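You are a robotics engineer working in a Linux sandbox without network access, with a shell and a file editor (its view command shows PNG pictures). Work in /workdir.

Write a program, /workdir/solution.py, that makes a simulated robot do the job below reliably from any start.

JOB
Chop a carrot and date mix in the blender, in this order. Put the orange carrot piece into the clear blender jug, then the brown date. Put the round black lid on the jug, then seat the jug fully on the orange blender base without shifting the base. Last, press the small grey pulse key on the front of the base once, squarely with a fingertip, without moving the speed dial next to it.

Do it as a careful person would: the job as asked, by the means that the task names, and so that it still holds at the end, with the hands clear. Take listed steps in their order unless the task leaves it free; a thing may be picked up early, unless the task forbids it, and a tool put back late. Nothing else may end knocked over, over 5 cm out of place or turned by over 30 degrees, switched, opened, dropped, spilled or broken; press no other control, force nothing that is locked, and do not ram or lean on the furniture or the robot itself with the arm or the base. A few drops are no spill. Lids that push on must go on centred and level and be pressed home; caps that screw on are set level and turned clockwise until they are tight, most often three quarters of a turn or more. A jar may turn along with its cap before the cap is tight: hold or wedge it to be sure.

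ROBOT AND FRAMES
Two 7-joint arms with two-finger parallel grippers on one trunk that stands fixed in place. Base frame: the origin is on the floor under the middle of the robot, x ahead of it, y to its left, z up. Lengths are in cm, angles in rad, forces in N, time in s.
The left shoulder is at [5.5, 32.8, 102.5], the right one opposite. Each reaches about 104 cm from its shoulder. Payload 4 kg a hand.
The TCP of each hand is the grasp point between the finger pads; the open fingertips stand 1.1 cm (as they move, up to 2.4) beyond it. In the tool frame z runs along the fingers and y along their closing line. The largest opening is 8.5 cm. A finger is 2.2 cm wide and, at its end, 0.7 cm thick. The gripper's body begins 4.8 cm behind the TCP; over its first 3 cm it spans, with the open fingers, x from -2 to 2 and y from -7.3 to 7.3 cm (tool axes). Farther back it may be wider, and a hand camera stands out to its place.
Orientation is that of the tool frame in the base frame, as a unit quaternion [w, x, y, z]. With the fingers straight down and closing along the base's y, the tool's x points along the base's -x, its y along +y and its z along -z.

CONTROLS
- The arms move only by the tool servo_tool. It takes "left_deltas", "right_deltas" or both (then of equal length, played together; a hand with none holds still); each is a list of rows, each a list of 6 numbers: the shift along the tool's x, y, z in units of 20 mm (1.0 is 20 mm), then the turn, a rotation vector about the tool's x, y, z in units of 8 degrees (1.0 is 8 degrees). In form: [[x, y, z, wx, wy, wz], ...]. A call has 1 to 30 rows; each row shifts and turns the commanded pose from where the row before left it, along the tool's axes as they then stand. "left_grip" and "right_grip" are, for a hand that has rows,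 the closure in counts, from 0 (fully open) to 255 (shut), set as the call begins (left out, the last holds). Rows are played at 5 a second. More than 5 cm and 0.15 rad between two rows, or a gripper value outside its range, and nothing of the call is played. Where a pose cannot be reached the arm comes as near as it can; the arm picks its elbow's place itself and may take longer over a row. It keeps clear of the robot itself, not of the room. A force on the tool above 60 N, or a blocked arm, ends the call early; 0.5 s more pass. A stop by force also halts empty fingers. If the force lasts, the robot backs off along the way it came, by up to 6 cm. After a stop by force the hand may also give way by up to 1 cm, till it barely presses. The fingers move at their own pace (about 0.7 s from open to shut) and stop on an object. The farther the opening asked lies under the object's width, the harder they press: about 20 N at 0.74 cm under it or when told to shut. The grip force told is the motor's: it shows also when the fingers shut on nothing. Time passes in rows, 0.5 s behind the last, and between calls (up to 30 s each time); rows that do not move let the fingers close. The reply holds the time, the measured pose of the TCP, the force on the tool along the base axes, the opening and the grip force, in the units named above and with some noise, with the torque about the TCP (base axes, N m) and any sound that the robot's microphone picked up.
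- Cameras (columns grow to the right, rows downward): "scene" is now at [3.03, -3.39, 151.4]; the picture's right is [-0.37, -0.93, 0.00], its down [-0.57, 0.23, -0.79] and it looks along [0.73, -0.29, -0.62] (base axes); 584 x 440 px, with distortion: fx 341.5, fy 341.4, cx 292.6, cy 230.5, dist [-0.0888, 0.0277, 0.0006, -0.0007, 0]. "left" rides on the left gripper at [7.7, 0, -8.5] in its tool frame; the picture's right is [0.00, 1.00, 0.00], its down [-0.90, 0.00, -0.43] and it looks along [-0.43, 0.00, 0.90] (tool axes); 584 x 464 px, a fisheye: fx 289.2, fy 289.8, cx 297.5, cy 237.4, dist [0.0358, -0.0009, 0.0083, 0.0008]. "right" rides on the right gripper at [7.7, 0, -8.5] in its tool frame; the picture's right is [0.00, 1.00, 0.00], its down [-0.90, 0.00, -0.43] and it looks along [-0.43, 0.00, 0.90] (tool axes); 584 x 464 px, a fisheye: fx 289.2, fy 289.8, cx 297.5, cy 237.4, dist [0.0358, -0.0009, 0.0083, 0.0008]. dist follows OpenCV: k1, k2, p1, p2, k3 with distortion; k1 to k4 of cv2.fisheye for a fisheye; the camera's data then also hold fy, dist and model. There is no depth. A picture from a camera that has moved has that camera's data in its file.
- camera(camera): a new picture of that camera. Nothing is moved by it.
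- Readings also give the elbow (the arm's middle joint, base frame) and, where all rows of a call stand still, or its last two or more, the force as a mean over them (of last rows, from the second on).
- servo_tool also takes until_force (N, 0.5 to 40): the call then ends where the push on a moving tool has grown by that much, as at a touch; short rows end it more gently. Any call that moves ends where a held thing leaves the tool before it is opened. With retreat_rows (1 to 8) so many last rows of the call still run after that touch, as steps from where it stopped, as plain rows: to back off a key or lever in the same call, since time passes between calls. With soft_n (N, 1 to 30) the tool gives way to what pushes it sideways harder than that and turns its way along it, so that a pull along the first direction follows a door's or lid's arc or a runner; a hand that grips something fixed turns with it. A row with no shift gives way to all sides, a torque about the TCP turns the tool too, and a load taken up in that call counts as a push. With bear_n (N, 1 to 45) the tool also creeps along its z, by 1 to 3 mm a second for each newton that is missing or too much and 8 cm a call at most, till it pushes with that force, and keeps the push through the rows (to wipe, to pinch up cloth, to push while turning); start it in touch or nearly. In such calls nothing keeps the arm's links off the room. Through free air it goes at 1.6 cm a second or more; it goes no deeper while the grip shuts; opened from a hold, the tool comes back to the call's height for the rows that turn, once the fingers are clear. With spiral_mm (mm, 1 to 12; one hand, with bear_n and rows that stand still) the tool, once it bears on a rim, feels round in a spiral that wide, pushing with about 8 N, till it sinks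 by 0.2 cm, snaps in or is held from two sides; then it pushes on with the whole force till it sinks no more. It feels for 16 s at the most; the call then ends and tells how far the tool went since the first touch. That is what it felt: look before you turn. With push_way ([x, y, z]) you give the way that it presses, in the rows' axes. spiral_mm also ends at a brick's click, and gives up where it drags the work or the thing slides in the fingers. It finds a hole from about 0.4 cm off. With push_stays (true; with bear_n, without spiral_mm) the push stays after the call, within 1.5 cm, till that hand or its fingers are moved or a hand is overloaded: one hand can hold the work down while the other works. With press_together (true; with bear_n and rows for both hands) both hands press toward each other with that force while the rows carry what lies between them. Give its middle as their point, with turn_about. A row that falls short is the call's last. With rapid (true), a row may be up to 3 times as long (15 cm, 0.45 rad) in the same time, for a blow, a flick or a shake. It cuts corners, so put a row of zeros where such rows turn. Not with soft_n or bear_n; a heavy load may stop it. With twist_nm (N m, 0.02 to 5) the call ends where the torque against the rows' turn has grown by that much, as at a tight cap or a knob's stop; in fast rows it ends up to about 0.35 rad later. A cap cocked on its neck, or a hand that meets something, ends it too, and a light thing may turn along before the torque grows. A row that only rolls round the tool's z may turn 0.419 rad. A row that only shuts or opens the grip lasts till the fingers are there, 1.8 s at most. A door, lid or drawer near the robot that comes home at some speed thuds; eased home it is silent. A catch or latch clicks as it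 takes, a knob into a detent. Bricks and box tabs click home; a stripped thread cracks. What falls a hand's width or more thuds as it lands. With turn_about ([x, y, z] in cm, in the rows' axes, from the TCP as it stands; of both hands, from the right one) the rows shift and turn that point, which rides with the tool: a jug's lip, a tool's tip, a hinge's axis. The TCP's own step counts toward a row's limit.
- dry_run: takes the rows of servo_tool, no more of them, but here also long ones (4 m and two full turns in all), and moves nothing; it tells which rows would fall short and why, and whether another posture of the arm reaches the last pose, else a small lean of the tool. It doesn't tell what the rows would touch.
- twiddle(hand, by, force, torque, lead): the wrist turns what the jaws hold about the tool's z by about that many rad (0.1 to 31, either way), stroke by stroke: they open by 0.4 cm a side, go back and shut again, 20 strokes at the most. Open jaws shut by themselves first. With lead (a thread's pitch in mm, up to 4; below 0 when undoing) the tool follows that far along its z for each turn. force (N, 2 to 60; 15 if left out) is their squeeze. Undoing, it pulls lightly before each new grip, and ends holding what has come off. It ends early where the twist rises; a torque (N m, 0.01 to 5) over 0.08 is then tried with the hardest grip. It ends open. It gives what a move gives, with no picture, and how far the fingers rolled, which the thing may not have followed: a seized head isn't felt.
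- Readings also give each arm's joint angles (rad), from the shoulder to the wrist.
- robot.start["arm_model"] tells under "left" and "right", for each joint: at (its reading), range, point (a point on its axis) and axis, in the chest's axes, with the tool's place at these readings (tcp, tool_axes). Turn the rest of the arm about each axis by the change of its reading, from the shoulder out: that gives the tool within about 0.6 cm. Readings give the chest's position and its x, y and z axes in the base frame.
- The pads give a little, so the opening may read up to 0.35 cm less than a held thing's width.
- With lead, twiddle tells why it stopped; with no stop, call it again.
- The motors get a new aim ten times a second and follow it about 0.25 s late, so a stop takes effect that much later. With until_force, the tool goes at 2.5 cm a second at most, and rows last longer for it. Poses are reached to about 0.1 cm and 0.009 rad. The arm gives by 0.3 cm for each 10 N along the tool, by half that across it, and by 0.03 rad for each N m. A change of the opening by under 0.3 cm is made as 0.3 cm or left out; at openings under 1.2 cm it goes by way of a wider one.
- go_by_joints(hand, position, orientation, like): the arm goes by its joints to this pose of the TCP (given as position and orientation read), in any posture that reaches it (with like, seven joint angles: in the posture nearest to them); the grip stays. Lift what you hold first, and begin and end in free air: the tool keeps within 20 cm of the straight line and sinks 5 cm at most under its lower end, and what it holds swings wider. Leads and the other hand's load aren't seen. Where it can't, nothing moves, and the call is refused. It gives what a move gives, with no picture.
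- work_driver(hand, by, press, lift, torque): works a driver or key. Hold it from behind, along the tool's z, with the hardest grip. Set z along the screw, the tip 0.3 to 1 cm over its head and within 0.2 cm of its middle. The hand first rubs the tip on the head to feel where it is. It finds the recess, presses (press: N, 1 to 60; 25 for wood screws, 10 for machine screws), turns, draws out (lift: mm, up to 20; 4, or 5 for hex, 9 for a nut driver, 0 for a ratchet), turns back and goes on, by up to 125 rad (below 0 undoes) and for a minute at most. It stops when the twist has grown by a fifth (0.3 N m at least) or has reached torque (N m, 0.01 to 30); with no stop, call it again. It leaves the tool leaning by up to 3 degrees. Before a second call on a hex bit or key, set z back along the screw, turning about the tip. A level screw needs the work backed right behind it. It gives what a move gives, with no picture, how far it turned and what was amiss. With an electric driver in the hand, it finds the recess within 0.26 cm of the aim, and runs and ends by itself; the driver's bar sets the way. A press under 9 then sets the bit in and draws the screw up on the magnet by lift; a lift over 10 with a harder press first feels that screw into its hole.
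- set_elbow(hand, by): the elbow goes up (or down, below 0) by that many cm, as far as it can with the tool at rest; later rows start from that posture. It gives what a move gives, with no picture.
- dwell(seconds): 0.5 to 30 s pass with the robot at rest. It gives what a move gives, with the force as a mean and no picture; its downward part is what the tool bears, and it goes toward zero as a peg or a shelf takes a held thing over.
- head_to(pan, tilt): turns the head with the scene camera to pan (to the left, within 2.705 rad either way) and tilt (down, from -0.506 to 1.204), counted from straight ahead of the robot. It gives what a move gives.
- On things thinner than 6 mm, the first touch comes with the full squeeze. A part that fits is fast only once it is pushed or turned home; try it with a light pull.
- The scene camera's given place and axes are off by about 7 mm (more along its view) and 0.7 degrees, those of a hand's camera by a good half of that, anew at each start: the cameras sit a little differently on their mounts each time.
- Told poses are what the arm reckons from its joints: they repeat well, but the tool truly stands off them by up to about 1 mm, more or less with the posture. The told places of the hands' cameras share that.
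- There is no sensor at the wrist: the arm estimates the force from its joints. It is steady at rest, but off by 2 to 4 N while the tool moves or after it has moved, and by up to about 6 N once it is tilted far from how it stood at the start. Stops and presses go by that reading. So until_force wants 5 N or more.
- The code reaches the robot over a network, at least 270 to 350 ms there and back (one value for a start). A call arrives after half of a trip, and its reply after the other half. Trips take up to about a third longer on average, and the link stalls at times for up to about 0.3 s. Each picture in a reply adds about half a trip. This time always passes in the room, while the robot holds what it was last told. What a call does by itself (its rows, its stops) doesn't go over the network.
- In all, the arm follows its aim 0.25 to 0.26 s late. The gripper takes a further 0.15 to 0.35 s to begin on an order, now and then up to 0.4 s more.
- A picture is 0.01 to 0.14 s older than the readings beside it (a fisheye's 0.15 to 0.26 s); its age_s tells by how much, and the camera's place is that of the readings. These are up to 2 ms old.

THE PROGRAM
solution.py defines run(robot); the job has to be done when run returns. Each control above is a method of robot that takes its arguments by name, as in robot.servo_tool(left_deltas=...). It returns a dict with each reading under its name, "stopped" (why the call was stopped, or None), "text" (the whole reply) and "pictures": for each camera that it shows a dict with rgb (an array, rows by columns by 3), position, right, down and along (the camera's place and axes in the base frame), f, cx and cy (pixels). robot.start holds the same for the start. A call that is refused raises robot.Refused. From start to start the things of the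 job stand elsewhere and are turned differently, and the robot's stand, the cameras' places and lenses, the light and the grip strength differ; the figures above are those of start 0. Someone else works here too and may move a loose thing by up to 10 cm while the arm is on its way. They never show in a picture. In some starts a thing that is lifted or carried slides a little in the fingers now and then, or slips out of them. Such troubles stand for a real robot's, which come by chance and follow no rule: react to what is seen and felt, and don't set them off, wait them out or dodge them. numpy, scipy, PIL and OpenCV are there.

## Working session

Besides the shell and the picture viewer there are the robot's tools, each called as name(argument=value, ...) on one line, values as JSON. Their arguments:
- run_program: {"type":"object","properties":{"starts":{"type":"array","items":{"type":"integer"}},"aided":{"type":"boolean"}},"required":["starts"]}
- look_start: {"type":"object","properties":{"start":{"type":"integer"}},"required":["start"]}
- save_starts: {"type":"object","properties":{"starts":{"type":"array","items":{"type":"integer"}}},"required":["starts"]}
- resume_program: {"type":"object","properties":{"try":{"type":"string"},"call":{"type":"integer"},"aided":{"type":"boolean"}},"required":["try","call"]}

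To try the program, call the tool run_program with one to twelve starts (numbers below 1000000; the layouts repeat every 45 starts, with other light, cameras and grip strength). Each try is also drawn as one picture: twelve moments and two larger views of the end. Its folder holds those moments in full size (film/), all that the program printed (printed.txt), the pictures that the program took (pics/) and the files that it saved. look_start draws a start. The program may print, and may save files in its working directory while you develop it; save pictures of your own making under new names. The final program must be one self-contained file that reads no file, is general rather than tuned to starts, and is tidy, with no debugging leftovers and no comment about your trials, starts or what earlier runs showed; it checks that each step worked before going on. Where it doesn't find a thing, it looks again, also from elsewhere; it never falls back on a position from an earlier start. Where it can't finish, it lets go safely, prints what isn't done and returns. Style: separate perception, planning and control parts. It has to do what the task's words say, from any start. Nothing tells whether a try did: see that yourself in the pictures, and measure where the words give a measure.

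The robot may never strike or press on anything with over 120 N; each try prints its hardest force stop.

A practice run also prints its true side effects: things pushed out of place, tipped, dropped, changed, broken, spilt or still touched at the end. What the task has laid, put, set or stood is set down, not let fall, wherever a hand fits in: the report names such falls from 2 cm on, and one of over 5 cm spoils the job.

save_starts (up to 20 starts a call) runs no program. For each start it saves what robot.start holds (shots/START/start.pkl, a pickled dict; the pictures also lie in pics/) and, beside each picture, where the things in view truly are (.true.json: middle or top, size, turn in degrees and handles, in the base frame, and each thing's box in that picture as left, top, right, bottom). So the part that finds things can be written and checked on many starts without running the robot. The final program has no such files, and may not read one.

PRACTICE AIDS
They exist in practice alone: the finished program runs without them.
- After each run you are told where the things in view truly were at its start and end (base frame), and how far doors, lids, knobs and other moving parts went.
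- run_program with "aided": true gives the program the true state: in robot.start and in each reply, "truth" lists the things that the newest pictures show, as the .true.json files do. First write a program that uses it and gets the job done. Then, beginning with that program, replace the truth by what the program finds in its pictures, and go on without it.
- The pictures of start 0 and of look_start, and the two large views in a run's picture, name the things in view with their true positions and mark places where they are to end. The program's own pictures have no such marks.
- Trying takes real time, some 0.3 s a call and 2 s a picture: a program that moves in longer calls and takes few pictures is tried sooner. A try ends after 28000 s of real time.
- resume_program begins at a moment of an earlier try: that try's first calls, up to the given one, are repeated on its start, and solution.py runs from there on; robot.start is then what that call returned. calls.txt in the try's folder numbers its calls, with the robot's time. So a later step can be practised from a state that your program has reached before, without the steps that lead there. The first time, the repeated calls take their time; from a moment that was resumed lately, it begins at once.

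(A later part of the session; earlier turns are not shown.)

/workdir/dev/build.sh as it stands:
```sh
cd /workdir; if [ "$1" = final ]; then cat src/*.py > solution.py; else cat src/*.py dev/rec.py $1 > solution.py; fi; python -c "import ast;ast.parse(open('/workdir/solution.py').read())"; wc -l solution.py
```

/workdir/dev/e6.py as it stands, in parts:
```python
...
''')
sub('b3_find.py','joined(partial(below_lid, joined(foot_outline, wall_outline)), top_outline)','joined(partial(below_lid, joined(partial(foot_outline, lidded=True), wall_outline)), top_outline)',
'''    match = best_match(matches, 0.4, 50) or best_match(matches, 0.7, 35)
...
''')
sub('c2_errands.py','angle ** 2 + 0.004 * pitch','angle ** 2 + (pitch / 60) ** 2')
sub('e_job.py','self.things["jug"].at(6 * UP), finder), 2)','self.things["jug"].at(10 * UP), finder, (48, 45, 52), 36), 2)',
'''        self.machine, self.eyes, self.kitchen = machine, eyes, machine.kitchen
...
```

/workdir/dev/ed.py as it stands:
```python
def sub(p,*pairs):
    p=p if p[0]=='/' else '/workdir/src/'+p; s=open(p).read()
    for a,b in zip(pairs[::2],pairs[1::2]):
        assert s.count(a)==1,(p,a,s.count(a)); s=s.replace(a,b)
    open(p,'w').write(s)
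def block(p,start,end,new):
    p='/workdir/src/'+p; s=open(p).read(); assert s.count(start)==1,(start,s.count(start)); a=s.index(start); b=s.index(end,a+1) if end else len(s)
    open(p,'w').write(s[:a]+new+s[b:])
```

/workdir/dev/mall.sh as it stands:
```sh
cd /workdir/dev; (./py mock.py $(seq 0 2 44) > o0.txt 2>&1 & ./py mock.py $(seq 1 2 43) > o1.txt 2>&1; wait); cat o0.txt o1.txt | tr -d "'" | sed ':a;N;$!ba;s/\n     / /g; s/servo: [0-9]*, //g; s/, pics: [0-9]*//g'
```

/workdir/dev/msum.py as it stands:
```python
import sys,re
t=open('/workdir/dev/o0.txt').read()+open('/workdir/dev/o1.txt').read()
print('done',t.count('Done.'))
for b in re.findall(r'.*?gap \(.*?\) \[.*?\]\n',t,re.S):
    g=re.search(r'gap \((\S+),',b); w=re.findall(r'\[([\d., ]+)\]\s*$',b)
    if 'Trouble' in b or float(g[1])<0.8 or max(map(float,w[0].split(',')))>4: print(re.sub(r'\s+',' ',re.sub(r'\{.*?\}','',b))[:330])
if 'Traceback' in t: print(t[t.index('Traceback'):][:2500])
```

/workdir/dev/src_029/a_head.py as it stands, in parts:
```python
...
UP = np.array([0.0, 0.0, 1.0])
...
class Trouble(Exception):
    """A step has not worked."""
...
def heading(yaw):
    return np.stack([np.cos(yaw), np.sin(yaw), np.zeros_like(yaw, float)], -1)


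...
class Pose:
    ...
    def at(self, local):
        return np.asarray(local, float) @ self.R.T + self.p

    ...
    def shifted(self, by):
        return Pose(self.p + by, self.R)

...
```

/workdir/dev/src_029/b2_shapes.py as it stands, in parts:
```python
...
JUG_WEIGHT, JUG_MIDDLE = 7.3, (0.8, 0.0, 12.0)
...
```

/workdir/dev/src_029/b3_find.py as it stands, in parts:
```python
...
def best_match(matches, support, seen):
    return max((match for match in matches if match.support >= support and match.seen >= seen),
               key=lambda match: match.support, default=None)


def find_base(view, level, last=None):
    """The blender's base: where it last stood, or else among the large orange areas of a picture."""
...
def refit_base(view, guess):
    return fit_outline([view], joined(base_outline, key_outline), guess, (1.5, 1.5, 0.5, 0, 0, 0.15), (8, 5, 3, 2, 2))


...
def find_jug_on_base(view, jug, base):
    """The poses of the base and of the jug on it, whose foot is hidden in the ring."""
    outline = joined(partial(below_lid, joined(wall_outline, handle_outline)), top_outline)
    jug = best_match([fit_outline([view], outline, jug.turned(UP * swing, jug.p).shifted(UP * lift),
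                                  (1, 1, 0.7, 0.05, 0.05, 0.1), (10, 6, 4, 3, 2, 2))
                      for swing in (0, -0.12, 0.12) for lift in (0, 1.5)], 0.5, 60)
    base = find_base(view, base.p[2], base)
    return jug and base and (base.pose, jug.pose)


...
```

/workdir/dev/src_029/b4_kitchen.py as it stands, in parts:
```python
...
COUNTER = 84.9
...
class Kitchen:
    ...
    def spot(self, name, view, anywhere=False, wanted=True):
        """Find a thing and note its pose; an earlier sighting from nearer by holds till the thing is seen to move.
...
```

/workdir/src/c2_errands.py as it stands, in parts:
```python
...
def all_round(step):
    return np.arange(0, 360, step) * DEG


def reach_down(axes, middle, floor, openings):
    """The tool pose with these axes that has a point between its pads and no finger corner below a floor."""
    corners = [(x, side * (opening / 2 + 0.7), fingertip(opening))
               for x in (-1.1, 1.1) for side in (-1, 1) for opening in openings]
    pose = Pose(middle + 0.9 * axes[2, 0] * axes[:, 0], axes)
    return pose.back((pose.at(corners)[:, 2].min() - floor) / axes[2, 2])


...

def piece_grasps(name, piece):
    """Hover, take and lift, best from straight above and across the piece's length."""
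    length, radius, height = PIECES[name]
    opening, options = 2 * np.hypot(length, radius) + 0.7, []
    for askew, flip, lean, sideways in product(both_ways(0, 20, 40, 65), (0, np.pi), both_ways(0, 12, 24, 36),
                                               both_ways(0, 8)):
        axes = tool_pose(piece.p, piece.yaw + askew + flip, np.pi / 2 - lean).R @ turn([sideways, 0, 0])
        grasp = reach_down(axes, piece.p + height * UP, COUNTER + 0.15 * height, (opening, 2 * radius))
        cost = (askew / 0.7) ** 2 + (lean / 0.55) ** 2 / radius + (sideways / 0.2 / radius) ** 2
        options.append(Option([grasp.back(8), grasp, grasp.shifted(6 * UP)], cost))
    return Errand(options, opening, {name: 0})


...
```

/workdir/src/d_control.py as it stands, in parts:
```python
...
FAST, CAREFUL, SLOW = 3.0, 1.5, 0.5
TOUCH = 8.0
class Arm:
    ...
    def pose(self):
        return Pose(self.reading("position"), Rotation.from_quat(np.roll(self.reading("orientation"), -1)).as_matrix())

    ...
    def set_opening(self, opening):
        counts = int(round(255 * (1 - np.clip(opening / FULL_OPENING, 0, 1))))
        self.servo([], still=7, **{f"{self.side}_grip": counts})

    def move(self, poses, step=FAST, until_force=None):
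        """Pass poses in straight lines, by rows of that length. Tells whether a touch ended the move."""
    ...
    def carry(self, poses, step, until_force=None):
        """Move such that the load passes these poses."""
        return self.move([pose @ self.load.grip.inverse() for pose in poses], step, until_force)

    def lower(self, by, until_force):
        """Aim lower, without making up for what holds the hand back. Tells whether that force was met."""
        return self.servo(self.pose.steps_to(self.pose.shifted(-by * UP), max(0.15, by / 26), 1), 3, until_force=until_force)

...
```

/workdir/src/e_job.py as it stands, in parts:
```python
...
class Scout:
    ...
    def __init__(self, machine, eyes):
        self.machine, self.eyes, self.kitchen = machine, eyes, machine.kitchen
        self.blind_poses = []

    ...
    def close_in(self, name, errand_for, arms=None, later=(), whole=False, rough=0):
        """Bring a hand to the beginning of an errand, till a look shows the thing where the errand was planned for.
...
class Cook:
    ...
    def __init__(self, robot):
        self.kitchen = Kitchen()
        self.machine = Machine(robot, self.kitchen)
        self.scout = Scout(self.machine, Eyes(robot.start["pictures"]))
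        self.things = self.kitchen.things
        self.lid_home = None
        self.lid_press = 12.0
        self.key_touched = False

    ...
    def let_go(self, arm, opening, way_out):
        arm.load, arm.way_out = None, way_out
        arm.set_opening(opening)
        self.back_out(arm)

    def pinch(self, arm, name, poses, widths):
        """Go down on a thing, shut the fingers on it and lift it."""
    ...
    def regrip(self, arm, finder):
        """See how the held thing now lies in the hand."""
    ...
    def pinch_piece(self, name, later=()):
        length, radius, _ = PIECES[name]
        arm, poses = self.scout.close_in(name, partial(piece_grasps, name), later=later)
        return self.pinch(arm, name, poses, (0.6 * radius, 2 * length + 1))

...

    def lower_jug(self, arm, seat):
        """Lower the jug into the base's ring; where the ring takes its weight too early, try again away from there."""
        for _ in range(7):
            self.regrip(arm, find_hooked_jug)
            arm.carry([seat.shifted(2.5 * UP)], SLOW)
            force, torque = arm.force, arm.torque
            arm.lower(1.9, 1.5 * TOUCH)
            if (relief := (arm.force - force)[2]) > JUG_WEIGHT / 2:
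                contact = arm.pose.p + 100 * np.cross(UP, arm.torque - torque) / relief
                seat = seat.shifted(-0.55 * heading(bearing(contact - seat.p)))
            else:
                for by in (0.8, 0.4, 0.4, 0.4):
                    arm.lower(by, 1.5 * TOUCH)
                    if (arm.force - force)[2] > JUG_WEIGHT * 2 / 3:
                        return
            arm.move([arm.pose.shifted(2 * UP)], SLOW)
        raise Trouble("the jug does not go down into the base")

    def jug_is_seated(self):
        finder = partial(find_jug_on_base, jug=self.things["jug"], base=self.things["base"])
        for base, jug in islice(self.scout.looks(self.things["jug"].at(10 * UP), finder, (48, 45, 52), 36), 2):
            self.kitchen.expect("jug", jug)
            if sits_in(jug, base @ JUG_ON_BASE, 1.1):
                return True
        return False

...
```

```bash
cd /workdir && sh dev/build.sh final; grep -n "met something" -B22 -A10 runs/031_start137/log.txt | sed 's/  */ /g' | cut -c1-260
```

```text
2125 solution.py
46- 30 see 5 l base s0.71 n106 err [ 0.51 -0.21 -0. ] 1deg
47- 30 see 5 l jug s0.70 n69 nohandle err [ 0.68 -0.64 -0.23] 1deg
48- 30 see 5 l lid s0.72 n48 err [ 0.11 -0.09 0.05]
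49- 30 see 5 l carrot s0.96 n810 err [-0.12 0.09 -0. ] 0deg
50- 30 see 5 l date s0.81 n24 err [-0.15 -0.26 0.5 ] 6deg
51- 36 L servo 8 force=8.0 [-14.8 57.3 2.7] F [0.3 0.8 0.8] w 4.52
52- 38 L servo 7 _grip=255 [-14.8 57.2 3.1] F [-0.7 -2.6 7.6] w 0.0
53- 40 L servo 3 [-14.8 57.4 4.4] F [-0.5 0.6 -2.3] w 0.0 !! stopped in row 3 (left hand): the held thing left the tool; the commanded pose is now the measured one
54- 41 L servo 2 [-14.7 57.4 4.8] F [-0.6 -0.6 -2.1] w 0.0
55- 41 PRINT lean 24 floor 0.11 ahead 0 date z 85.3 tilt 113 touched False w 0.0 0.0 dF [-1. -3.4 6.8] dz -0.05 0.39
56- 44 L servo 7 _grip=120 [-14.8 57.4 4.8] F [ 0. -0.4 -1.6] w 4.48
57- 45 L servo 4 [-17.9 58.3 10.1] F [ 1.1 0.1 -2. ] w 4.48
58- 45 plan L cost 0.74 (0.00) lead 3 route None yaw -17 pitch 66 [ 1.46 -0.51 1.38 2.33 1.08 0.83 1.86]
59- 48 L servo 4 [-17.8 58.3 9.9] F [ 0.3 0.4 -0.3] w 4.48
60- 48 PIC 6 left eye [-27.1 61.2 14.2]
61- 48 see 6 l base none
62- 48 see 6 l jug s0.78 n39 nohandle err [ 1.22 -0.7 -0.37] 1deg
63- 48 see 6 l lid s0.74 n47 err [ 0.11 -0.11 0.07]
64- 48 see 6 l carrot s0.93 n846 err [-0.14 0.1 -0. ] 0deg
65- 48 see 6 l date s0.80 n24 err [-0.25 -0.36 0.5 ] 3deg
66- 53 L servo 8 force=8.0 [-14.4 57.2 2.5] F [-1.2 0.1 -0.6] w 4.48
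67- 55 L servo 7 _grip=255 [-14.4 57.3 3. ] F [-0.8 -0.8 0.6] w 0.0 !! stopped in row 1 (left hand): the force on the tool passed its limit at 60 N (the readings are from after the stop); the commanded
68: 55 PRINT (24, -0.1, 0) the left arm met something
69- 55 plan L cost 0.81 (0.00) lead 3 route None yaw -7 pitch 66 [ 1.58 -0.37 1.54 2.3 1.01 0.76 1.73]
70- 57 L servo 7 [-14.5 57.2 6.9] F [-0.8 -0.2 -1.7] w 0.0 !! stopped in row 2 (left hand): the held thing left the tool; the commanded pose is now the measured one
71- 59 L servo 5 [-17.5 57.6 9.7] F [ 0.3 1. -0.7] w 0.0
72- 62 L servo 7 _grip=119 [-17.5 57.6 9.7] F [ 0.3 1.1 -0.7] w 4.52
73- 62 PIC 7 left eye [-27.3 58.8 13.9]
74- 62 see 7 l lid s0.61 n37 err [ 0.09 -0.08 0.07]
75- 62 see 7 l carrot s0.86 n859 err [-0.14 0.08 -0. ] -0deg
76- 62 see 7 l date s0.78 n24 err [-0.15 -0.36 0.5 ] 1deg
77- 62 plan L cost 1.14 (0.00) lead 3 route None yaw 2 pitch 66 [ 1.76 -0.35 1.69 2.25 1. 0.83 1.55]
78- 65 L servo 5 [-16.7 57.4 9.6] F [-1. -0.1 -0.5] w 4.52
```

```bash
cd /workdir && cat src/c1_plan.py
```

```text
# ======================================================================================
# Planning: postures and ways for an arm
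# ======================================================================================

@dataclass(eq=False)
class Option:
    """One way to do a step: tool poses that are passed in straight lines."""
    poses: list
    cost: float = 0.0


@dataclass(eq=False)
class Plan:
    """An option, the arm's postures along it, and the straight moves that lead to it (None if by the joints)."""
    option: Option
    cost: float
    postures: np.ndarray
    lead: list = None


def sample_ways(ways):
    """Places and axes along several ways of equally many poses, step by step."""
    places = np.array([[pose.p for pose in way] for way in ways])
    axes = np.array([[pose.R for pose in way] for way in ways])
    yield places[:, 0], axes[:, 0]
    for k in range(places.shape[1] - 1):
        shift = places[:, k + 1] - places[:, k]
        spin = turn_vector(axes[:, k].transpose(0, 2, 1) @ axes[:, k + 1])
        count = int(np.ceil(max(norm(shift).max() / 3.0, norm(spin).max() / 0.17, 1)))
        for t in np.arange(1, count + 1) / count:
            yield places[:, k] + t * shift, axes[:, k] @ turn(t * spin)


def crowding(gaps):
    """The cost of passing obstacles at these shares of their margins."""
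    return (2 * (1 - gaps) ** 2 + 4 * (gaps < 0)).sum(-1)


class ArmPlanner:
    """Plans for one arm in posture q. The obstacles on the way to a step may differ from those within it.

    A heavy thing that the step lifts is given by its weight and its place in the tool frame. The obstacles' shapes
    are ample: at need, the step may enter them by its leeway, a share of their margins."""

    def __init__(self, chain, q, hand, on_the_way, within, lifts, leeway):
        self.chain, self.q, self.hand = chain, q, hand
        self.on_the_way, self.within = on_the_way, within
        self.lifts, self.leeway = lifts, leeway

    def gaps(self, q, obstacles):
        """In each posture, the distances from each obstacle and last from the arm's own upper part, counted in margins."""
        centres, radii = self.chain.balls(q, self.hand)
        links = len(LINK_BALLS)
        middle = centres[:, links:].mean(1)
        size = (norm(centres[0, links:] - middle[0]) + radii[links:]).max()
        gaps = []
        for obstacle in obstacles:
            if isinstance(obstacle, Drop):
                gaps.append(np.maximum(obstacle.distance(centres[:, -1]), 0))
                continue
            gap = obstacle.distance(middle) - size
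            near = gap < obstacle.margin
            gap[near] = (obstacle.distance(centres[near, links:]) - radii[links:]).min(-1)
            gaps.append(np.minimum(gap, (obstacle.distance(centres[:, :links]) - radii[:links]).min(-1)))
        own = [Rod(self.chain.shoulder, end, 5.5) for end in (centres[:, 5:6], self.chain.shoulder - 30 * UP)]
        gaps.append(np.min([rod.distance(centres[:, links:]) - radii[links:] for rod in own], (0, 2)))
        return np.array(gaps).T / ([obstacle.margin for obstacle in obstacles] + [3.0])

    def follow(self, ways, which, q, obstacles, least):
        """Follow the numbered ways from these postures: which get through, at what cost, and by what postures."""
        alive, cost, tracks = np.arange(len(q)), np.zeros(len(q)), []
        gaps, slack = np.ones((len(q), len(obstacles) + 1)), np.ones(len(q))
        for p, R in sample_ways(ways):
            if not len(alive):
                break
            moved, reached = self.chain.reach(q[alive], p[which[alive]], R[which[alive]], 4)
            jump = np.abs(moved - q[alive]).max(1)
            gaps[alive] = np.minimum(gaps[alive], self.gaps(moved, obstacles))
            slack[alive] = np.minimum(slack[alive], self.chain.slack(moved) / 0.3)
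            cost[alive] += 2 * np.maximum(jump - 0.3, 0)
            q = q.copy()
            q[alive] = moved
            tracks.append(q)
            alive = alive[reached & (gaps[alive] >= least).all(1) & (jump < 0.7)]
        cost += crowding(gaps) + (1 - slack) ** 2
        return alive, cost[alive], np.stack(tracks or [q], 1)[alive]

    def rate(self, options, which, q, costs, leads):
        """Plans for the numbered options, begun in these postures."""
        alive, strain, tracks = self.follow([option.poses for option in options], which, q, self.within, -self.leeway)
        if not len(alive):
            return []
        costs = costs[alive] + strain + 0.3 * self.chain.droop(q[alive]) ** 2
        if self.lifts:
            spare = SHOULDER_STRENGTH - self.chain.burden(tracks.reshape(-1, 7), *self.lifts).reshape(len(alive), -1).max(1)
            costs += np.where(spare > 0.5, 2 * np.maximum(1 - spare / 3, 0) ** 2, np.inf)
        return [Plan(options[i], options[i].cost + cost, track, leads and leads[i])
                for i, cost, track in zip(which[alive], costs, tracks) if cost < np.inf]

    def led_plans(self, options, rise):
        """Plans that reach their options in a straight line or, with a rise, up, across and down."""
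        here = self.chain.pose(self.q)
        leads = [[option.poses[0]] for option in options]
        if rise is not None:
            leads = [[pose.shifted(UP * (max(here.p[2], goal.p[2]) + rise - pose.p[2])) for pose in (here, goal)] + [goal]
                     for goal, in leads]
        gaps = np.minimum(self.gaps(self.q, self.on_the_way)[0], 1)
        at_rest = crowding(gaps) + max(1 - self.chain.slack(self.q) / 0.3, 0) ** 2
        alive, strain, tracks = self.follow([[here] + lead for lead in leads], np.arange(len(leads)),
                                            np.tile(self.q, (len(leads), 1)), self.on_the_way, np.minimum(gaps - 0.1, 0))
        q = tracks[:, -1]
        return self.rate(options, alive, q, strain - at_rest + 0.05 * norm(q - self.q) + 0.01 * (rise or 0), leads)

    def joint_plans(self, options, cost):
        """Plans that begin in any posture."""
        which = np.repeat(np.arange(len(options)), min(900 // len(options), 120))
        seeds = RANDOM.uniform([-2.8, -1.3, -2.8, 0.5, -1.6, -0.6, -2.6], [2.8, 1.3, 2.8, 2.3, 1.6, 1.9, 2.6],
                               (len(which), 7))
        seeds[::3] = self.q + RANDOM.normal(0, 0.5, seeds[::3].shape)
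        p, R = next(sample_ways([option.poses for option in options]))
        q, reached = self.chain.reach(seeds, p[which], R[which], 20)
        usable = reached & (self.chain.droop(q) < 1.5)
        which, q = which[usable], q[usable]
        return self.rate(options, which, q, cost + 0.05 * norm(q - self.q), None)

    def plans(self, options, joint_cost=0.5):
        """Plans for the options, best first; dearer options and ways are only tried while they may pay."""
        options = sorted((option for option in options if self.chain.spans(option.poses)), key=lambda o: o.cost)
        plans, best = [], np.inf
        for batch in (options[i:i + 30] for i in range(0, len(options), 30)):
            for rise in (None, 0, 8, 20):
                if best > batch[0].cost + 0.3 + 0.01 * (rise or 0):
                    plans += self.led_plans(batch, rise)
                    best = min((plan.cost for plan in plans), default=np.inf)
            if best > batch[0].cost + 0.2 + joint_cost:
                plans += self.joint_plans(batch, joint_cost)
                best = min((plan.cost for plan in plans), default=np.inf)
        return sorted(plans, key=lambda plan: plan.cost)

    def legs_clear(self, starts, ends):
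        """Whether straight joint moves keep their distance, or at least do not close in near tight ends."""
        starts, ends = np.broadcast_arrays(np.atleast_2d(starts), np.atleast_2d(ends))
        t = np.linspace(0, 1, int(np.clip(np.abs(ends - starts).max() / 0.08, 8, 40)))
        q = (starts[:, None] + t[:, None] * (ends - starts)[:, None]).reshape(-1, 7)
        wide = [replace(obstacle, margin=4.0) if obstacle not in BODY else obstacle for obstacle in self.on_the_way]
        gap = self.gaps(q, wide).reshape(len(starts), len(t), -1)
        gained = (norm(ends - starts)[:, None] * t)[..., None]
        needed = np.minimum(0.9, np.minimum(gap[:, :1] + gained, gap[:, -1:] + gained[:, ::-1]) - 0.15)
        tcp = self.chain.forward(q)[0].reshape(len(starts), -1, 3)
        line = tcp[:, :1] + t[:, None] * (tcp[:, -1:] - tcp[:, :1])
        sag = np.minimum(tcp[:, 0, 2], tcp[:, -1, 2]) - tcp[..., 2].min(1)
        return (gap >= needed).all((1, 2)) & (norm(tcp - line).max(1) < 16) & (sag < 3.5)

    def route(self, goal):
        """Postures to pass by straight joint moves, ending with the goal, or None."""
        start = self.q
        if self.legs_clear(start, goal)[0]:
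            return [goal]
        from_start, to_goal = np.empty((0, 7)), np.empty((0, 7))
        lowest = self.chain.forward([start, goal])[0][:, 2].min() - 2
        for spread in (0.25, 0.45, 0.7):
            via = start + RANDOM.random((400, 1)) * (goal - start) + RANDOM.normal(0, spread, (400, 7))
            via = via[(self.chain.slack(via) > 0.1) & (self.chain.droop(via) < 1.2)
                      & (self.chain.forward(via)[0][:, 2] > lowest) & (self.gaps(via, self.on_the_way).min(1) > 1)]
            via = via[np.argsort(norm(via - start) + norm(via - goal))][:60]
            if not len(via):
                continue
            out, on = self.legs_clear(start, via), self.legs_clear(via, goal)
            if (out & on).any():
                return [via[np.argmax(out & on)], goal]
            from_start, to_goal = np.vstack([from_start, via[out]]), np.vstack([to_goal, via[on]])
            length = norm(from_start - start)[:, None] + norm(from_start[:, None] - to_goal) + norm(to_goal - goal)
            if length.size:
                a, b = np.unravel_index(np.argsort(length, axis=None)[:100], length.shape)
                joined = self.legs_clear(from_start[a], to_goal[b])
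                if joined.any():
                    return [from_start[a[np.argmax(joined)]], to_goal[b[np.argmax(joined)]], goal]
        return None

    def first_passable(self, plans):
        """The first plan that the arm can get to, and its route if that is by the joints."""
        tried = []
        for plan in plans:
            if plan.lead is not None:
                return plan, None
            if len(tried) < 4 and all(np.abs(plan.postures[0] - q).max() > 0.6 for q in tried):
                tried.append(plan.postures[0])
                route = self.route(plan.postures[0])
                if route is not None:
                    return plan, route
        return None, None


def arm_obstacles(chain, q):
    """An arm in one posture, as obstacles for the other arm."""
    joints, tool = chain.forward(q)[2][0], chain.pose(q)
    return [Rod(joints[1], joints[3], 7.5), Rod(joints[3], joints[5], 7.0),
            Rod(joints[5], tool.p, 6.0), Rod(tool.at([2, 0, -13]), tool.at([2, 0, -7]), 9.0)]
```

```bash
cd /workdir/dev && cat ed.py && cat > /tmp/e1.py <<'EOF'
from ed import *
sub('b3_find.py','''    base = find_base(view, base.p[2], base)
    return jug and base''','''    base = best_match([refit_base(view, base)], 0.35, 60)
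    return jug and base''')
sub('c2_errands.py','''def piece_grasps(name, piece):
    """Hover, take and lift, best from straight above and across the piece's length."""''','''def piece_grasps(name, flat, piece):
    """Hover, take and lift, best from straight above and across the piece's length.

    A piece that may have toppled and lie flat is taken with the fingers' lowest corners."""''',
'reach_down(axes, piece.p + height * UP, COUNTER + 0.15 * height, (opening, 2 * radius))',
'reach_down(axes, piece.at((0 if flat else height) * UP), COUNTER + 0.15 * height, (opening, 2 * radius))')
sub('e_job.py','''        arm, poses = self.scout.close_in(name, partial(piece_grasps, name), later=later)
        return self.pinch(arm, name, poses, (0.6 * radius, 2 * length + 1))''','''        arm, poses = self.scout.close_in(name, partial(piece_grasps, name, self.date_touched), later=later)
        self.date_touched = name == "date"
        return self.pinch(arm, name, poses, (0.4 * radius, 2 * length + 1))''',
'''        self.key_touched = False''','''        self.date_touched = self.key_touched = False''',
'''            arm.set_opening(opening)
            raise Trouble(f"the fingers missed the {name}")''','''            arm.set_opening(opening)
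            self.scout.shunned.append(hover)
            raise Trouble(f"the fingers missed the {name}")''')
s=open('/workdir/src/e_job.py').read().replace('blind_poses','shunned'); open('/workdir/src/e_job.py','w').write(s)
block('e_job.py','    def lower_jug','    def jug_is_seated','''    def lower_jug(self, arm, seat):
        """Lower the jug into the base's ring; where the ring takes its weight too early, try again away from there."""
        around = [seat.shifted(0.65 * heading(yaw)) for yaw in all_round(60)]
        while around:
            self.regrip(arm, find_hooked_jug)
            arm.carry([seat.shifted(2.5 * UP)], SLOW)
            force, torque = arm.force, arm.torque
            arm.lower(1.9, 1.5 * TOUCH)
            if (arm.force - force)[2] < JUG_WEIGHT / 2:
                for by in (0.8, 0.4, 0.4, 0.4):
                    arm.lower(by, 1.5 * TOUCH)
                    if (arm.force - force)[2] > JUG_WEIGHT * 2 / 3:
                        return
            moment = 100 * (arm.torque - torque) + np.cross(arm.pose.p - seat.p, arm.force - force)
            seat = around.pop(int(np.argmin([spot.p @ np.cross(UP, moment) for spot in around])))
            arm.move([arm.pose.shifted(2 * UP)], SLOW)
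        raise Trouble("the jug does not go down into the base")

''')
EOF
./py /tmp/e1.py; grep -n "shunned\|date_touched" ../src/*.py; grep -n "blind_poses\|piece_grasps" *.py | head
```

```text
def sub(p,*pairs):
    p=p if p[0]=='/' else '/workdir/src/'+p; s=open(p).read()
    for a,b in zip(pairs[::2],pairs[1::2]):
        assert s.count(a)==1,(p,a,s.count(a)); s=s.replace(a,b)
    open(p,'w').write(s)
def block(p,start,end,new):
    p='/workdir/src/'+p; s=open(p).read(); assert s.count(start)==1,(start,s.count(start)); a=s.index(start); b=s.index(end,a+1) if end else len(s)
    open(p,'w').write(s[:a]+new+s[b:])
../src/e_job.py:10:        self.shunned = []
../src/e_job.py:129:                for option, pose in product(errand.options, self.shunned):
../src/e_job.py:135:                    self.shunned.append(arm.pose)
../src/e_job.py:171:        self.date_touched = self.key_touched = False
../src/e_job.py:226:            self.scout.shunned.append(hover)
../src/e_job.py:248:        arm, poses = self.scout.close_in(name, partial(piece_grasps, name, self.date_touched), later=later)
../src/e_job.py:249:        self.date_touched = name == "date"
e6.py:36:        self.blind_poses = []
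e6.py:39:                for option, pose in product(errand.options, self.blind_poses):
e6.py:43:                    self.blind_poses.append(arm.pose)
```

```bash
cd /workdir; sh dev/mall.sh >/dev/null; python dev/msum.py; sh dev/build.sh
```

```text
done 45
2225 solution.py
```

```bash
cd /workdir && cat src/b1_view.py src/b2_shapes.py
```

```text
# ======================================================================================
# Perception: pictures and the matching of outlines
# ======================================================================================

GREY, ORANGE = 0, 1


def sample(image, pixels):
    """Values of an image at fractional pixels."""
    flat = pixels.reshape(-1, 2).astype(np.float32)
    grid = np.resize(flat, (len(flat) // 1000 + 1, 1000, 2))
    values = cv2.remap(image, grid, None, cv2.INTER_LINEAR)
    return values.reshape((-1,) + image.shape[2:])[:len(flat)].reshape(pixels.shape[:-1] + image.shape[2:])


def told_camera(picture):
    axes = np.column_stack([picture["right"], picture["down"], picture["along"]])
    return Pose(np.array(picture["position"], float), turn(turn_vector(axes)))


class View:
    """A picture with its lens and its camera's place; parts hidden by the given balls are left out."""

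    def __init__(self, picture, camera, white=np.ones(3), blockers=()):
        self.camera = camera
        self.eye = camera.p
        self.focal = np.array([picture["f"], picture.get("fy", picture["f"])])
        self.middle = np.array([picture["cx"], picture["cy"]])
        self.dist = np.array(picture.get("dist", np.zeros(5)), float)
        self.fisheye = picture.get("model") == "fisheye"
        self.rgb = (picture["rgb"] / white).astype(np.float32)
        red, green, blue = cv2.split(self.rgb)
        self.channels = np.dstack([(red + green + blue) / 3, (red - blue) / 2])
        self.blockers = list(blockers)
        self.free = self.free_pixels()

    def without(self, blockers):
        view = copy(self)
        view.blockers = self.blockers + list(blockers)
        view.free = view.free_pixels()
        return view

    def project(self, points):
        local = self.camera.local(points)
        x, y, z = local[..., 0], local[..., 1], local[..., 2]
        radius, k = np.hypot(x, y) + 1e-9, self.dist
        if self.fisheye:
            t = np.arctan2(radius, z)
            s = t * t
            flat = local[..., :2] * (t * (1 + s * (k[0] + s * (k[1] + s * (k[2] + s * k[3])))) / radius)[..., None]
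        else:
            z = np.maximum(z, 0.5 * radius)
            x, y, s = x / z, y / z, (radius / z) ** 2
            scale = 1 + s * (k[0] + s * (k[1] + s * k[4]))
            flat = np.stack([x * scale + 2 * k[2] * x * y + k[3] * (s + 2 * x * x),
                             y * scale + 2 * k[3] * x * y + k[2] * (s + 2 * y * y)], -1)
        return flat * self.focal + self.middle

    def rays(self, pixels):
        pixels = np.asarray(pixels, float)
        bent = ((pixels - self.middle) / self.focal).reshape(-1, 1, 2)
        undistort = cv2.fisheye.undistortPoints if self.fisheye else cv2.undistortPoints
        flat = undistort(bent, np.eye(3), self.dist).reshape(pixels.shape)
        return unit(np.concatenate([flat, np.ones(pixels.shape[:-1] + (1,))], -1)) @ self.camera.R.T

    def on_level(self, pixels, height):
        rays = self.rays(pixels)
        return self.eye + rays * (height - self.eye[2]) / np.minimum(rays[..., 2:], -0.02)

    def free_pixels(self):
        rows, columns = self.rgb.shape[:2]
        rays = self.rays(np.dstack(np.meshgrid(np.arange(1.5, columns, 4), np.arange(1.5, rows, 4))))
        free = rays @ self.camera.R[:, 2] > np.cos(62 * DEG)
        for *place, radius in self.blockers:
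            centre = place - self.eye
            if norm(centre) > radius + 2:
                free &= rays @ centre < np.sqrt(centre @ centre - radius ** 2)
        free[[0, -1]] = free[:, [0, -1]] = False
        return cv2.resize(free.astype(np.float32), (columns, rows))

    def sees(self, points):
        return sample(self.free, self.project(points)) > 0.5


@dataclass(eq=False)
class Edges:
    """Points on a thing's edges, with the edges' directions and their lighter sides (zero if not known)."""
    points: np.ndarray
    along: np.ndarray
    lighter: np.ndarray
    shown: np.ndarray = True
    channel: np.ndarray = GREY

    def __post_init__(self):
        shape = np.broadcast_shapes(self.points.shape[:-1], np.shape(self.shown))
        self.points, self.along, self.lighter = (np.broadcast_to(v, shape + (3,))
                                                 for v in (self.points, self.along, self.lighter))
        self.shown, self.channel = np.broadcast_to(self.shown, shape), np.broadcast_to(self.channel, shape)

    def __add__(self, other):
        axis = self.points.ndim - 2
        return Edges(*(np.concatenate(pair, axis) for pair in zip(vars(self).values(), vars(other).values())))

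    def pictured(self, view, pose):
        """Pixels, normals toward the lighter side, and which of the points can be seen."""
        pixels = view.project(pose.at(self.points))
        normals = unit(view.project(pose.at(self.points + 0.02 * self.along)) - pixels)[..., ::-1] * [1, -1]
        side = ((view.project(pose.at(self.points + 0.02 * self.lighter)) - pixels) * normals).sum(-1, keepdims=True)
        return pixels, np.where(side < 0, -normals, normals), self.shown & (sample(view.free, pixels) > 0.5)


@dataclass(eq=False)
class Match:
    """A fitted pose, the share of the outline's visible points that lie on edges, and their number.

    It is not whole if the thing's turn was not seen, and not sure if something else might look as much like it."""
    pose: Pose
    support: float
    seen: int
    whole: bool = True
    sure: bool = True


def outline_scores(views, outline, poses, blur):
    """How well the pictures' edges run along an outline, for poses that each hold a list of places."""
    total, count = 0.0, 0.0
    for view in views:
        smooth = cv2.GaussianBlur(view.channels, (0, 0), blur)
        slopes = np.stack([cv2.Sobel(smooth, -1, 1, 0), cv2.Sobel(smooth, -1, 0, 1)], -1) / 8
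        slopes = slopes / np.hypot(norm(slopes), 2.0 / blur)[..., None]
        slopes = slopes.reshape(slopes.shape[:2] + (4,)).astype(np.float32)
        sums, counts = [], []
        for pose in poses:
            pose = Pose(pose.p.reshape(-1, 1, 3), pose.R)
            edges = outline(pose.local(view.eye))
            pixels, normals, seen = edges.pictured(view, pose)
            both = sample(slopes, pixels)
            slope = np.where(edges.channel[..., None] == GREY, both[..., :2], both[..., 2:])
            across = (slope * normals).sum(-1)
            askew = np.abs(slope[..., 0] * normals[..., 1] - slope[..., 1] * normals[..., 0])
            agree = np.maximum(np.where(edges.lighter.any(-1), across, np.abs(across)) - askew, 0)
            sums.append((agree * seen).sum(-1))
            counts.append(0.7 * seen.sum(-1) + 0.3 * edges.shown.sum(-1))
        total, count = total + np.array(sums), count + np.array(counts)
    return total / np.maximum(count, 1)


def nearest_edges(view, edges, pose, reach):
    """For each point of an outline, the sharpest edge within reach pixels across it."""
    pixels, normals, seen = edges.pictured(view, pose)
    steps = np.arange(-reach - 2, reach + 2.1, 0.5)
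    line = pixels[:, None] + steps[:, None] * normals[:, None]
    sideways = (normals[:, ::-1] * [1, -1])[:, None]
    both = np.mean([sample(view.channels, line + k * sideways) for k in (-2, -1, 0, 1, 2)], 0)
    profile = np.where(edges.channel[:, None] == GREY, both[..., 0], both[..., 1])
    slope = 2 * ndimage.gaussian_filter1d(profile, 1.4, order=1, mode="nearest")
    slope = np.where(edges.lighter.any(-1)[:, None], slope, np.abs(slope))
    before, here, after, steps = slope[:, 3:-5], slope[:, 4:-4], slope[:, 5:-3], steps[4:-4]
    peaks = np.where((here >= before) & (here > after) & (here > 0.8), here, 0)
    best = np.arange(len(peaks)), np.argmax(np.sqrt(peaks) / (1 + (steps / reach) ** 2), 1)
    bend = np.maximum(2 * here[best] - before[best] - after[best], 1e-6)
    offset = steps[best[1]] + 0.25 * np.clip((after[best] - before[best]) / bend, -1, 1)
    return pixels + offset[:, None] * normals, normals, np.minimum(peaks[best] / 3, 1) * seen, seen


def fit_outline(views, outline, guess, spread, reaches=(6, 4, 3, 2, 2), pivot=np.zeros(3)):
    """Move a pose till its outline lies on the pictures' edges; spread is the doubt in its shifts and turns."""
    spread = np.array(spread, float)
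    loose = spread > 0

    def moved(x):
        change = np.zeros(6)
        change[loose] = x * spread[loose]
        return guess @ Pose(pivot + change[:3], turn(change[3:])) @ Pose(-pivot)

    def misses(pose):
        return np.concatenate([((view.project(pose.at(edges.points)) - pixels) * normals).sum(-1)
                               for view, edges, (pixels, normals, _, _) in zip(views, outlines, found)])

    x = np.zeros(loose.sum())
    for reach in reaches:
        outlines = [outline(moved(x).local(view.eye)) for view in views]
        found = [nearest_edges(view, edges, moved(x), reach) for view, edges in zip(views, outlines)]
        weights, seen = (np.concatenate([hits[k] for hits in found]) for k in (2, 3))
        miss = misses(moved(x))
        slopes = np.column_stack([(misses(moved(x + 0.01 * axis)) - miss) / 0.01 for axis in np.eye(len(x))])
        step = np.zeros(len(x))
        for scale in np.geomspace(reach / 2, max(reach / 6, 0.4), 8):
            trust = weights / (1 + ((miss + slopes @ step) / scale) ** 2) ** 2 / max(scale, 0.7) ** 2
            step = -np.linalg.solve(slopes.T * trust @ slopes + np.eye(len(x)), slopes.T * trust @ miss + x)
        x = x + step
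    pixels_per_cm = np.concatenate([view.focal[0] / norm(moved(x).at(edges.points) - view.eye)
                                    for view, edges in zip(views, outlines)])
    on_edge = (np.abs(misses(moved(x))) < np.maximum(1, 0.1 * pixels_per_cm)) * weights
    return Match(moved(x), on_edge.sum() / max(seen.sum(), 1), seen.sum())


def straight_edges(lines, spacing, **more):
    """Edges along lines, each given by its two ends and its lighter side."""
    rows = [(start + t * (end - start), unit(end - start), lighter) for start, end, lighter in np.array(lines, float)
            for t in np.linspace(0, 1, int(norm(end - start) / spacing) + 2)]
    return Edges(*np.array(rows).transpose(1, 0, 2), **more)


def mirrored(lines):
    return np.concatenate([lines, np.multiply(lines, [1, -1, 1])])


def best_apart(scores, places, distance, count):
    """The numbers of the best scores whose places lie at least that distance apart."""
    scores, chosen = scores.copy(), []
    while len(chosen) < count and scores.max() > 0:
        chosen.append(np.argmax(scores))
        scores[norm(places - places[chosen[-1]]) < distance] = 0
    return chosen


# ======================================================================================
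# Perception: the shapes of the things
# ======================================================================================

OPEN_GRIPPER = straight_edges(mirrored([
    [(-1.10, 4.26, 0.44), (-1.10, 4.26, -2.37), (0, -1, 0)], [(0.58, 4.26, 1.05), (-0.86, 4.26, 1.03), (0, -1, 1)],
    [(1.08, 4.45, 0.67), (1.08, 4.84, 0.71), (0, 0, 1)], [(1.21, 7.29, -4.80), (1.21, 7.02, -6.90), (0, 1, 0)],
    [(0.83, 3.15, -4.67), (0.83, 2.33, -5.63), (0, -1, 1)], [(1.71, 3.82, -5.77), (1.70, 2.88, -6.86), (0, 1, -1)],
    [(1.03, 0.76, -4.92), (1.03, 1.51, -4.91), (0, 0, 1)], [(1.04, 0.14, -5.09), (1.04, 0.63, -4.95), (0, 0, 1)],
    [(0.82, 1.76, -5.11), (0.83, 2.17, -5.38), (0, 1, 1)], [(0.70, 5.59, -0.17), (0.71, 5.59, -1.87), (0, 1, 0)]]), 0.2)

# Each thing's frame has its origin in the middle of its underside. Round parts are given by radius and heights.
# The jug's x points to its handle; the base's x points from its front to its back.
LID_DISC = (7.93, 1.2, 2.45)
KNOB_RADIUS = 2.85
JUG_FOOT = (5.17, 0.0, 2.25)
JUG_FLOOR_RADIUS, JUG_SHADOW_RADIUS = 4.9, 6.5
JUG_WALL = ((4.97, 2.0), (7.47, 25.0))
JUG_HANDLE = ((7.6, 22.5), (9.2, 22.5), (10.3, 21.85), (10.6, 20.6), (10.6, 11.0), (9.8, 9.8), (6.8, 9.05))
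HANDLE_RADIUS = 0.75
JUG_WEIGHT, JUG_MIDDLE = 7.3, (0.8, 0.0, 12.0)
BASE_RING = (5.97, 6.34, 16.6, 18.1)
BASE_FOOT = (9.64, 9.73, 4.93)
# Each side of the control panel: where it meets the body (x, distance out) and its front edge (x, distance out).
PANEL_TOP = ((-8.45, 14.48), (-9.2, 14.55))
PANEL_BOTTOM = ((-9.4, -7.15), (-9.61, -7.2))
PANEL_SIDE = ((-9.19, 6.03), (-9.62, 5.85))
KEY_FACE = (-10.85, -4.0, 11.5)
KEY_RADIUS = 0.77
CARROT_HALF = np.array([2.75, 1.5, 1.45])
DATE_HALF = np.array([1.75, 0.8, 0.75])
PIECES = {"carrot": CARROT_HALF, "date": DATE_HALF}
LID_ON_JUG = Pose(UP * 23.8)
JUG_ON_BASE = Pose(UP * BASE_RING[2])

ROUND = heading(np.arange(48) * np.pi / 24)


def circle_edges(radius, height, lighter, **more):
    return Edges(ROUND * radius + UP * np.asarray(height)[..., None], np.cross(UP, ROUND), lighter, **more)


def facing(eye, radius):
    """How far the eye stands outside each point of an upright round wall."""
    return (eye * ROUND).sum(-1) - radius


def lid_outline(eye):
    radius, low, high = LID_DISC
    return circle_edges(radius, np.where((facing(eye, radius) > 0) == (eye[..., 2] > low), low, high), ROUND)


def overhead(eye):
    return norm(eye[..., :2]) < 0.4 * eye[..., 2]


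def foot_outline(eye, lidded=False):
    """The jug's foot is darker than the counter, but lighter than the shadow that rings it when seen through the mouth."""
    radius, low, high = JUG_FOOT
    through_mouth = overhead(eye) & (not lidded)
    return (circle_edges(radius, np.where(facing(eye, radius) > 0, low, high), ROUND, shown=~through_mouth)
            + circle_edges(radius, high, UP, shown=facing(eye, radius) > 0.3 * eye[..., 2])
            + circle_edges(JUG_FLOOR_RADIUS, high, -ROUND, shown=through_mouth))


def shadow_outline(eye):
    return circle_edges(JUG_SHADOW_RADIUS, JUG_FOOT[2], ROUND, shown=overhead(eye))


def wall_outline(eye):
    (low_radius, low), (high_radius, high) = JUG_WALL
    share = np.tile(np.linspace(0.05, 0.9, 12), 2)[:, None]
    radius_at_eye = low_radius + (high_radius - low_radius) * (eye[..., 2] - low) / (high - low)
    cosine = radius_at_eye / np.maximum(norm(eye[..., :2]), 1e-6)
    out = heading(bearing(eye) + np.repeat([-1, 1], 12) * np.arccos(np.clip(cosine, -1, 1)))
    bottom, top = out * low_radius + UP * low, out * high_radius + UP * high
    return Edges(bottom + share * (top - bottom), unit(top - bottom), -out, cosine < 0.85)


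def rim_outline(eye):
    radius, height = JUG_WALL[1]
    return circle_edges(radius, height, -ROUND, shown=facing(eye, radius) < 0)


def handle_outline(eye):
    corners = np.insert(JUG_HANDLE, 1, 0, axis=1)
    pieces = [(a + (k + 0.5) / count * (b - a), unit(b - a))
              for a, b, count in zip(corners, corners[1:], (2, 2, 2, 12, 2, 4)) for k in range(count)]
    middle, along = np.array(pieces * 2).transpose(1, 0, 2)
    to_eye = eye - middle
    to_eye = to_eye - along * (to_eye * along).sum(-1, keepdims=True)
    out = np.cross(along, unit(to_eye)) * np.repeat([-1, 1], len(pieces))[:, None]
    return Edges(middle + HANDLE_RADIUS * out, along, -out, norm(to_eye) > 0.3 * norm(eye - middle))


def base_outline(eye):
    inner, outer, floor, top = BASE_RING
    front, side, height = BASE_FOOT
    toward = (unit(eye * [1, 1, 0]) * ROUND).sum(-1)
    floor_shows = 2 * inner * np.abs(toward) * (eye[..., 2] - top) > 2.5 * norm(eye[..., :2])
    edges = (circle_edges(outer, floor, ROUND, shown=(facing(eye, outer) > 3) & (eye[..., 2] > top))
             + circle_edges(inner, np.where(facing(eye, inner) > 0, top, floor), -ROUND, shown=floor_shows)
             + straight_edges([[(-front, -5.5, height), (-front, 5.5, height), UP]], 0.8, shown=eye[..., 0] < -14))
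    for sign in (-1, 1):
        edges += straight_edges([[(-5.5, sign * side, height), (5.5, sign * side, height), UP]], 1.0,
                                shown=sign * eye[..., 1] > side + 5)
    left = np.array([0, 1.0, 0])
    for out, ends, rims in ((UP, (-4.8 * left, 4.8 * left), PANEL_TOP), (-UP, (-4.8 * left, 4.8 * left), PANEL_BOTTOM),
                            (left, (7.8 * UP, 13.2 * UP), PANEL_SIDE), (-left, (7.8 * UP, 13.2 * UP), PANEL_SIDE)):
        for (x, distance), side_shows in zip(rims, (True, False)):
            edges += straight_edges([[end + distance * out + [x, 0, 0] for end in ends] + [out]], 0.6,
                                    shown=((eye @ out > rims[0][1]) == side_shows) & (eye[..., 0] < -14))
    return Edges(edges.points, edges.along, edges.lighter, edges.shown, ORANGE)


def key_outline(eye):
    out = ROUND[::2, ::-1]
    return Edges(KEY_FACE + KEY_RADIUS * out, np.cross(out, [1, 0, 0]), -out, eye[..., 0] < KEY_FACE[0])


def top_outline(eye):
    """The lid as it sits on the jug."""
    lid = lid_outline(LID_ON_JUG.local(eye))
    return Edges(LID_ON_JUG.at(lid.points), lid.along, lid.lighter)


def below_lid(outline, eye):
    """An outline of the jug without what its lid hides."""
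    edges, level = outline(eye), LID_ON_JUG.p[2] + LID_DISC[1]
    sight = eye - edges.points
    crossing = edges.points + sight * ((level - edges.points[..., 2]) / np.maximum(sight[..., 2], 0.1))[..., None]
    return replace(edges, shown=edges.shown & ((eye[..., 2] < level) | (norm(crossing[..., :2]) > LID_DISC[0])))


def joined(*outlines):
    return lambda eye: sum((outline(eye) for outline in outlines[1:]), outlines[0](eye))
```

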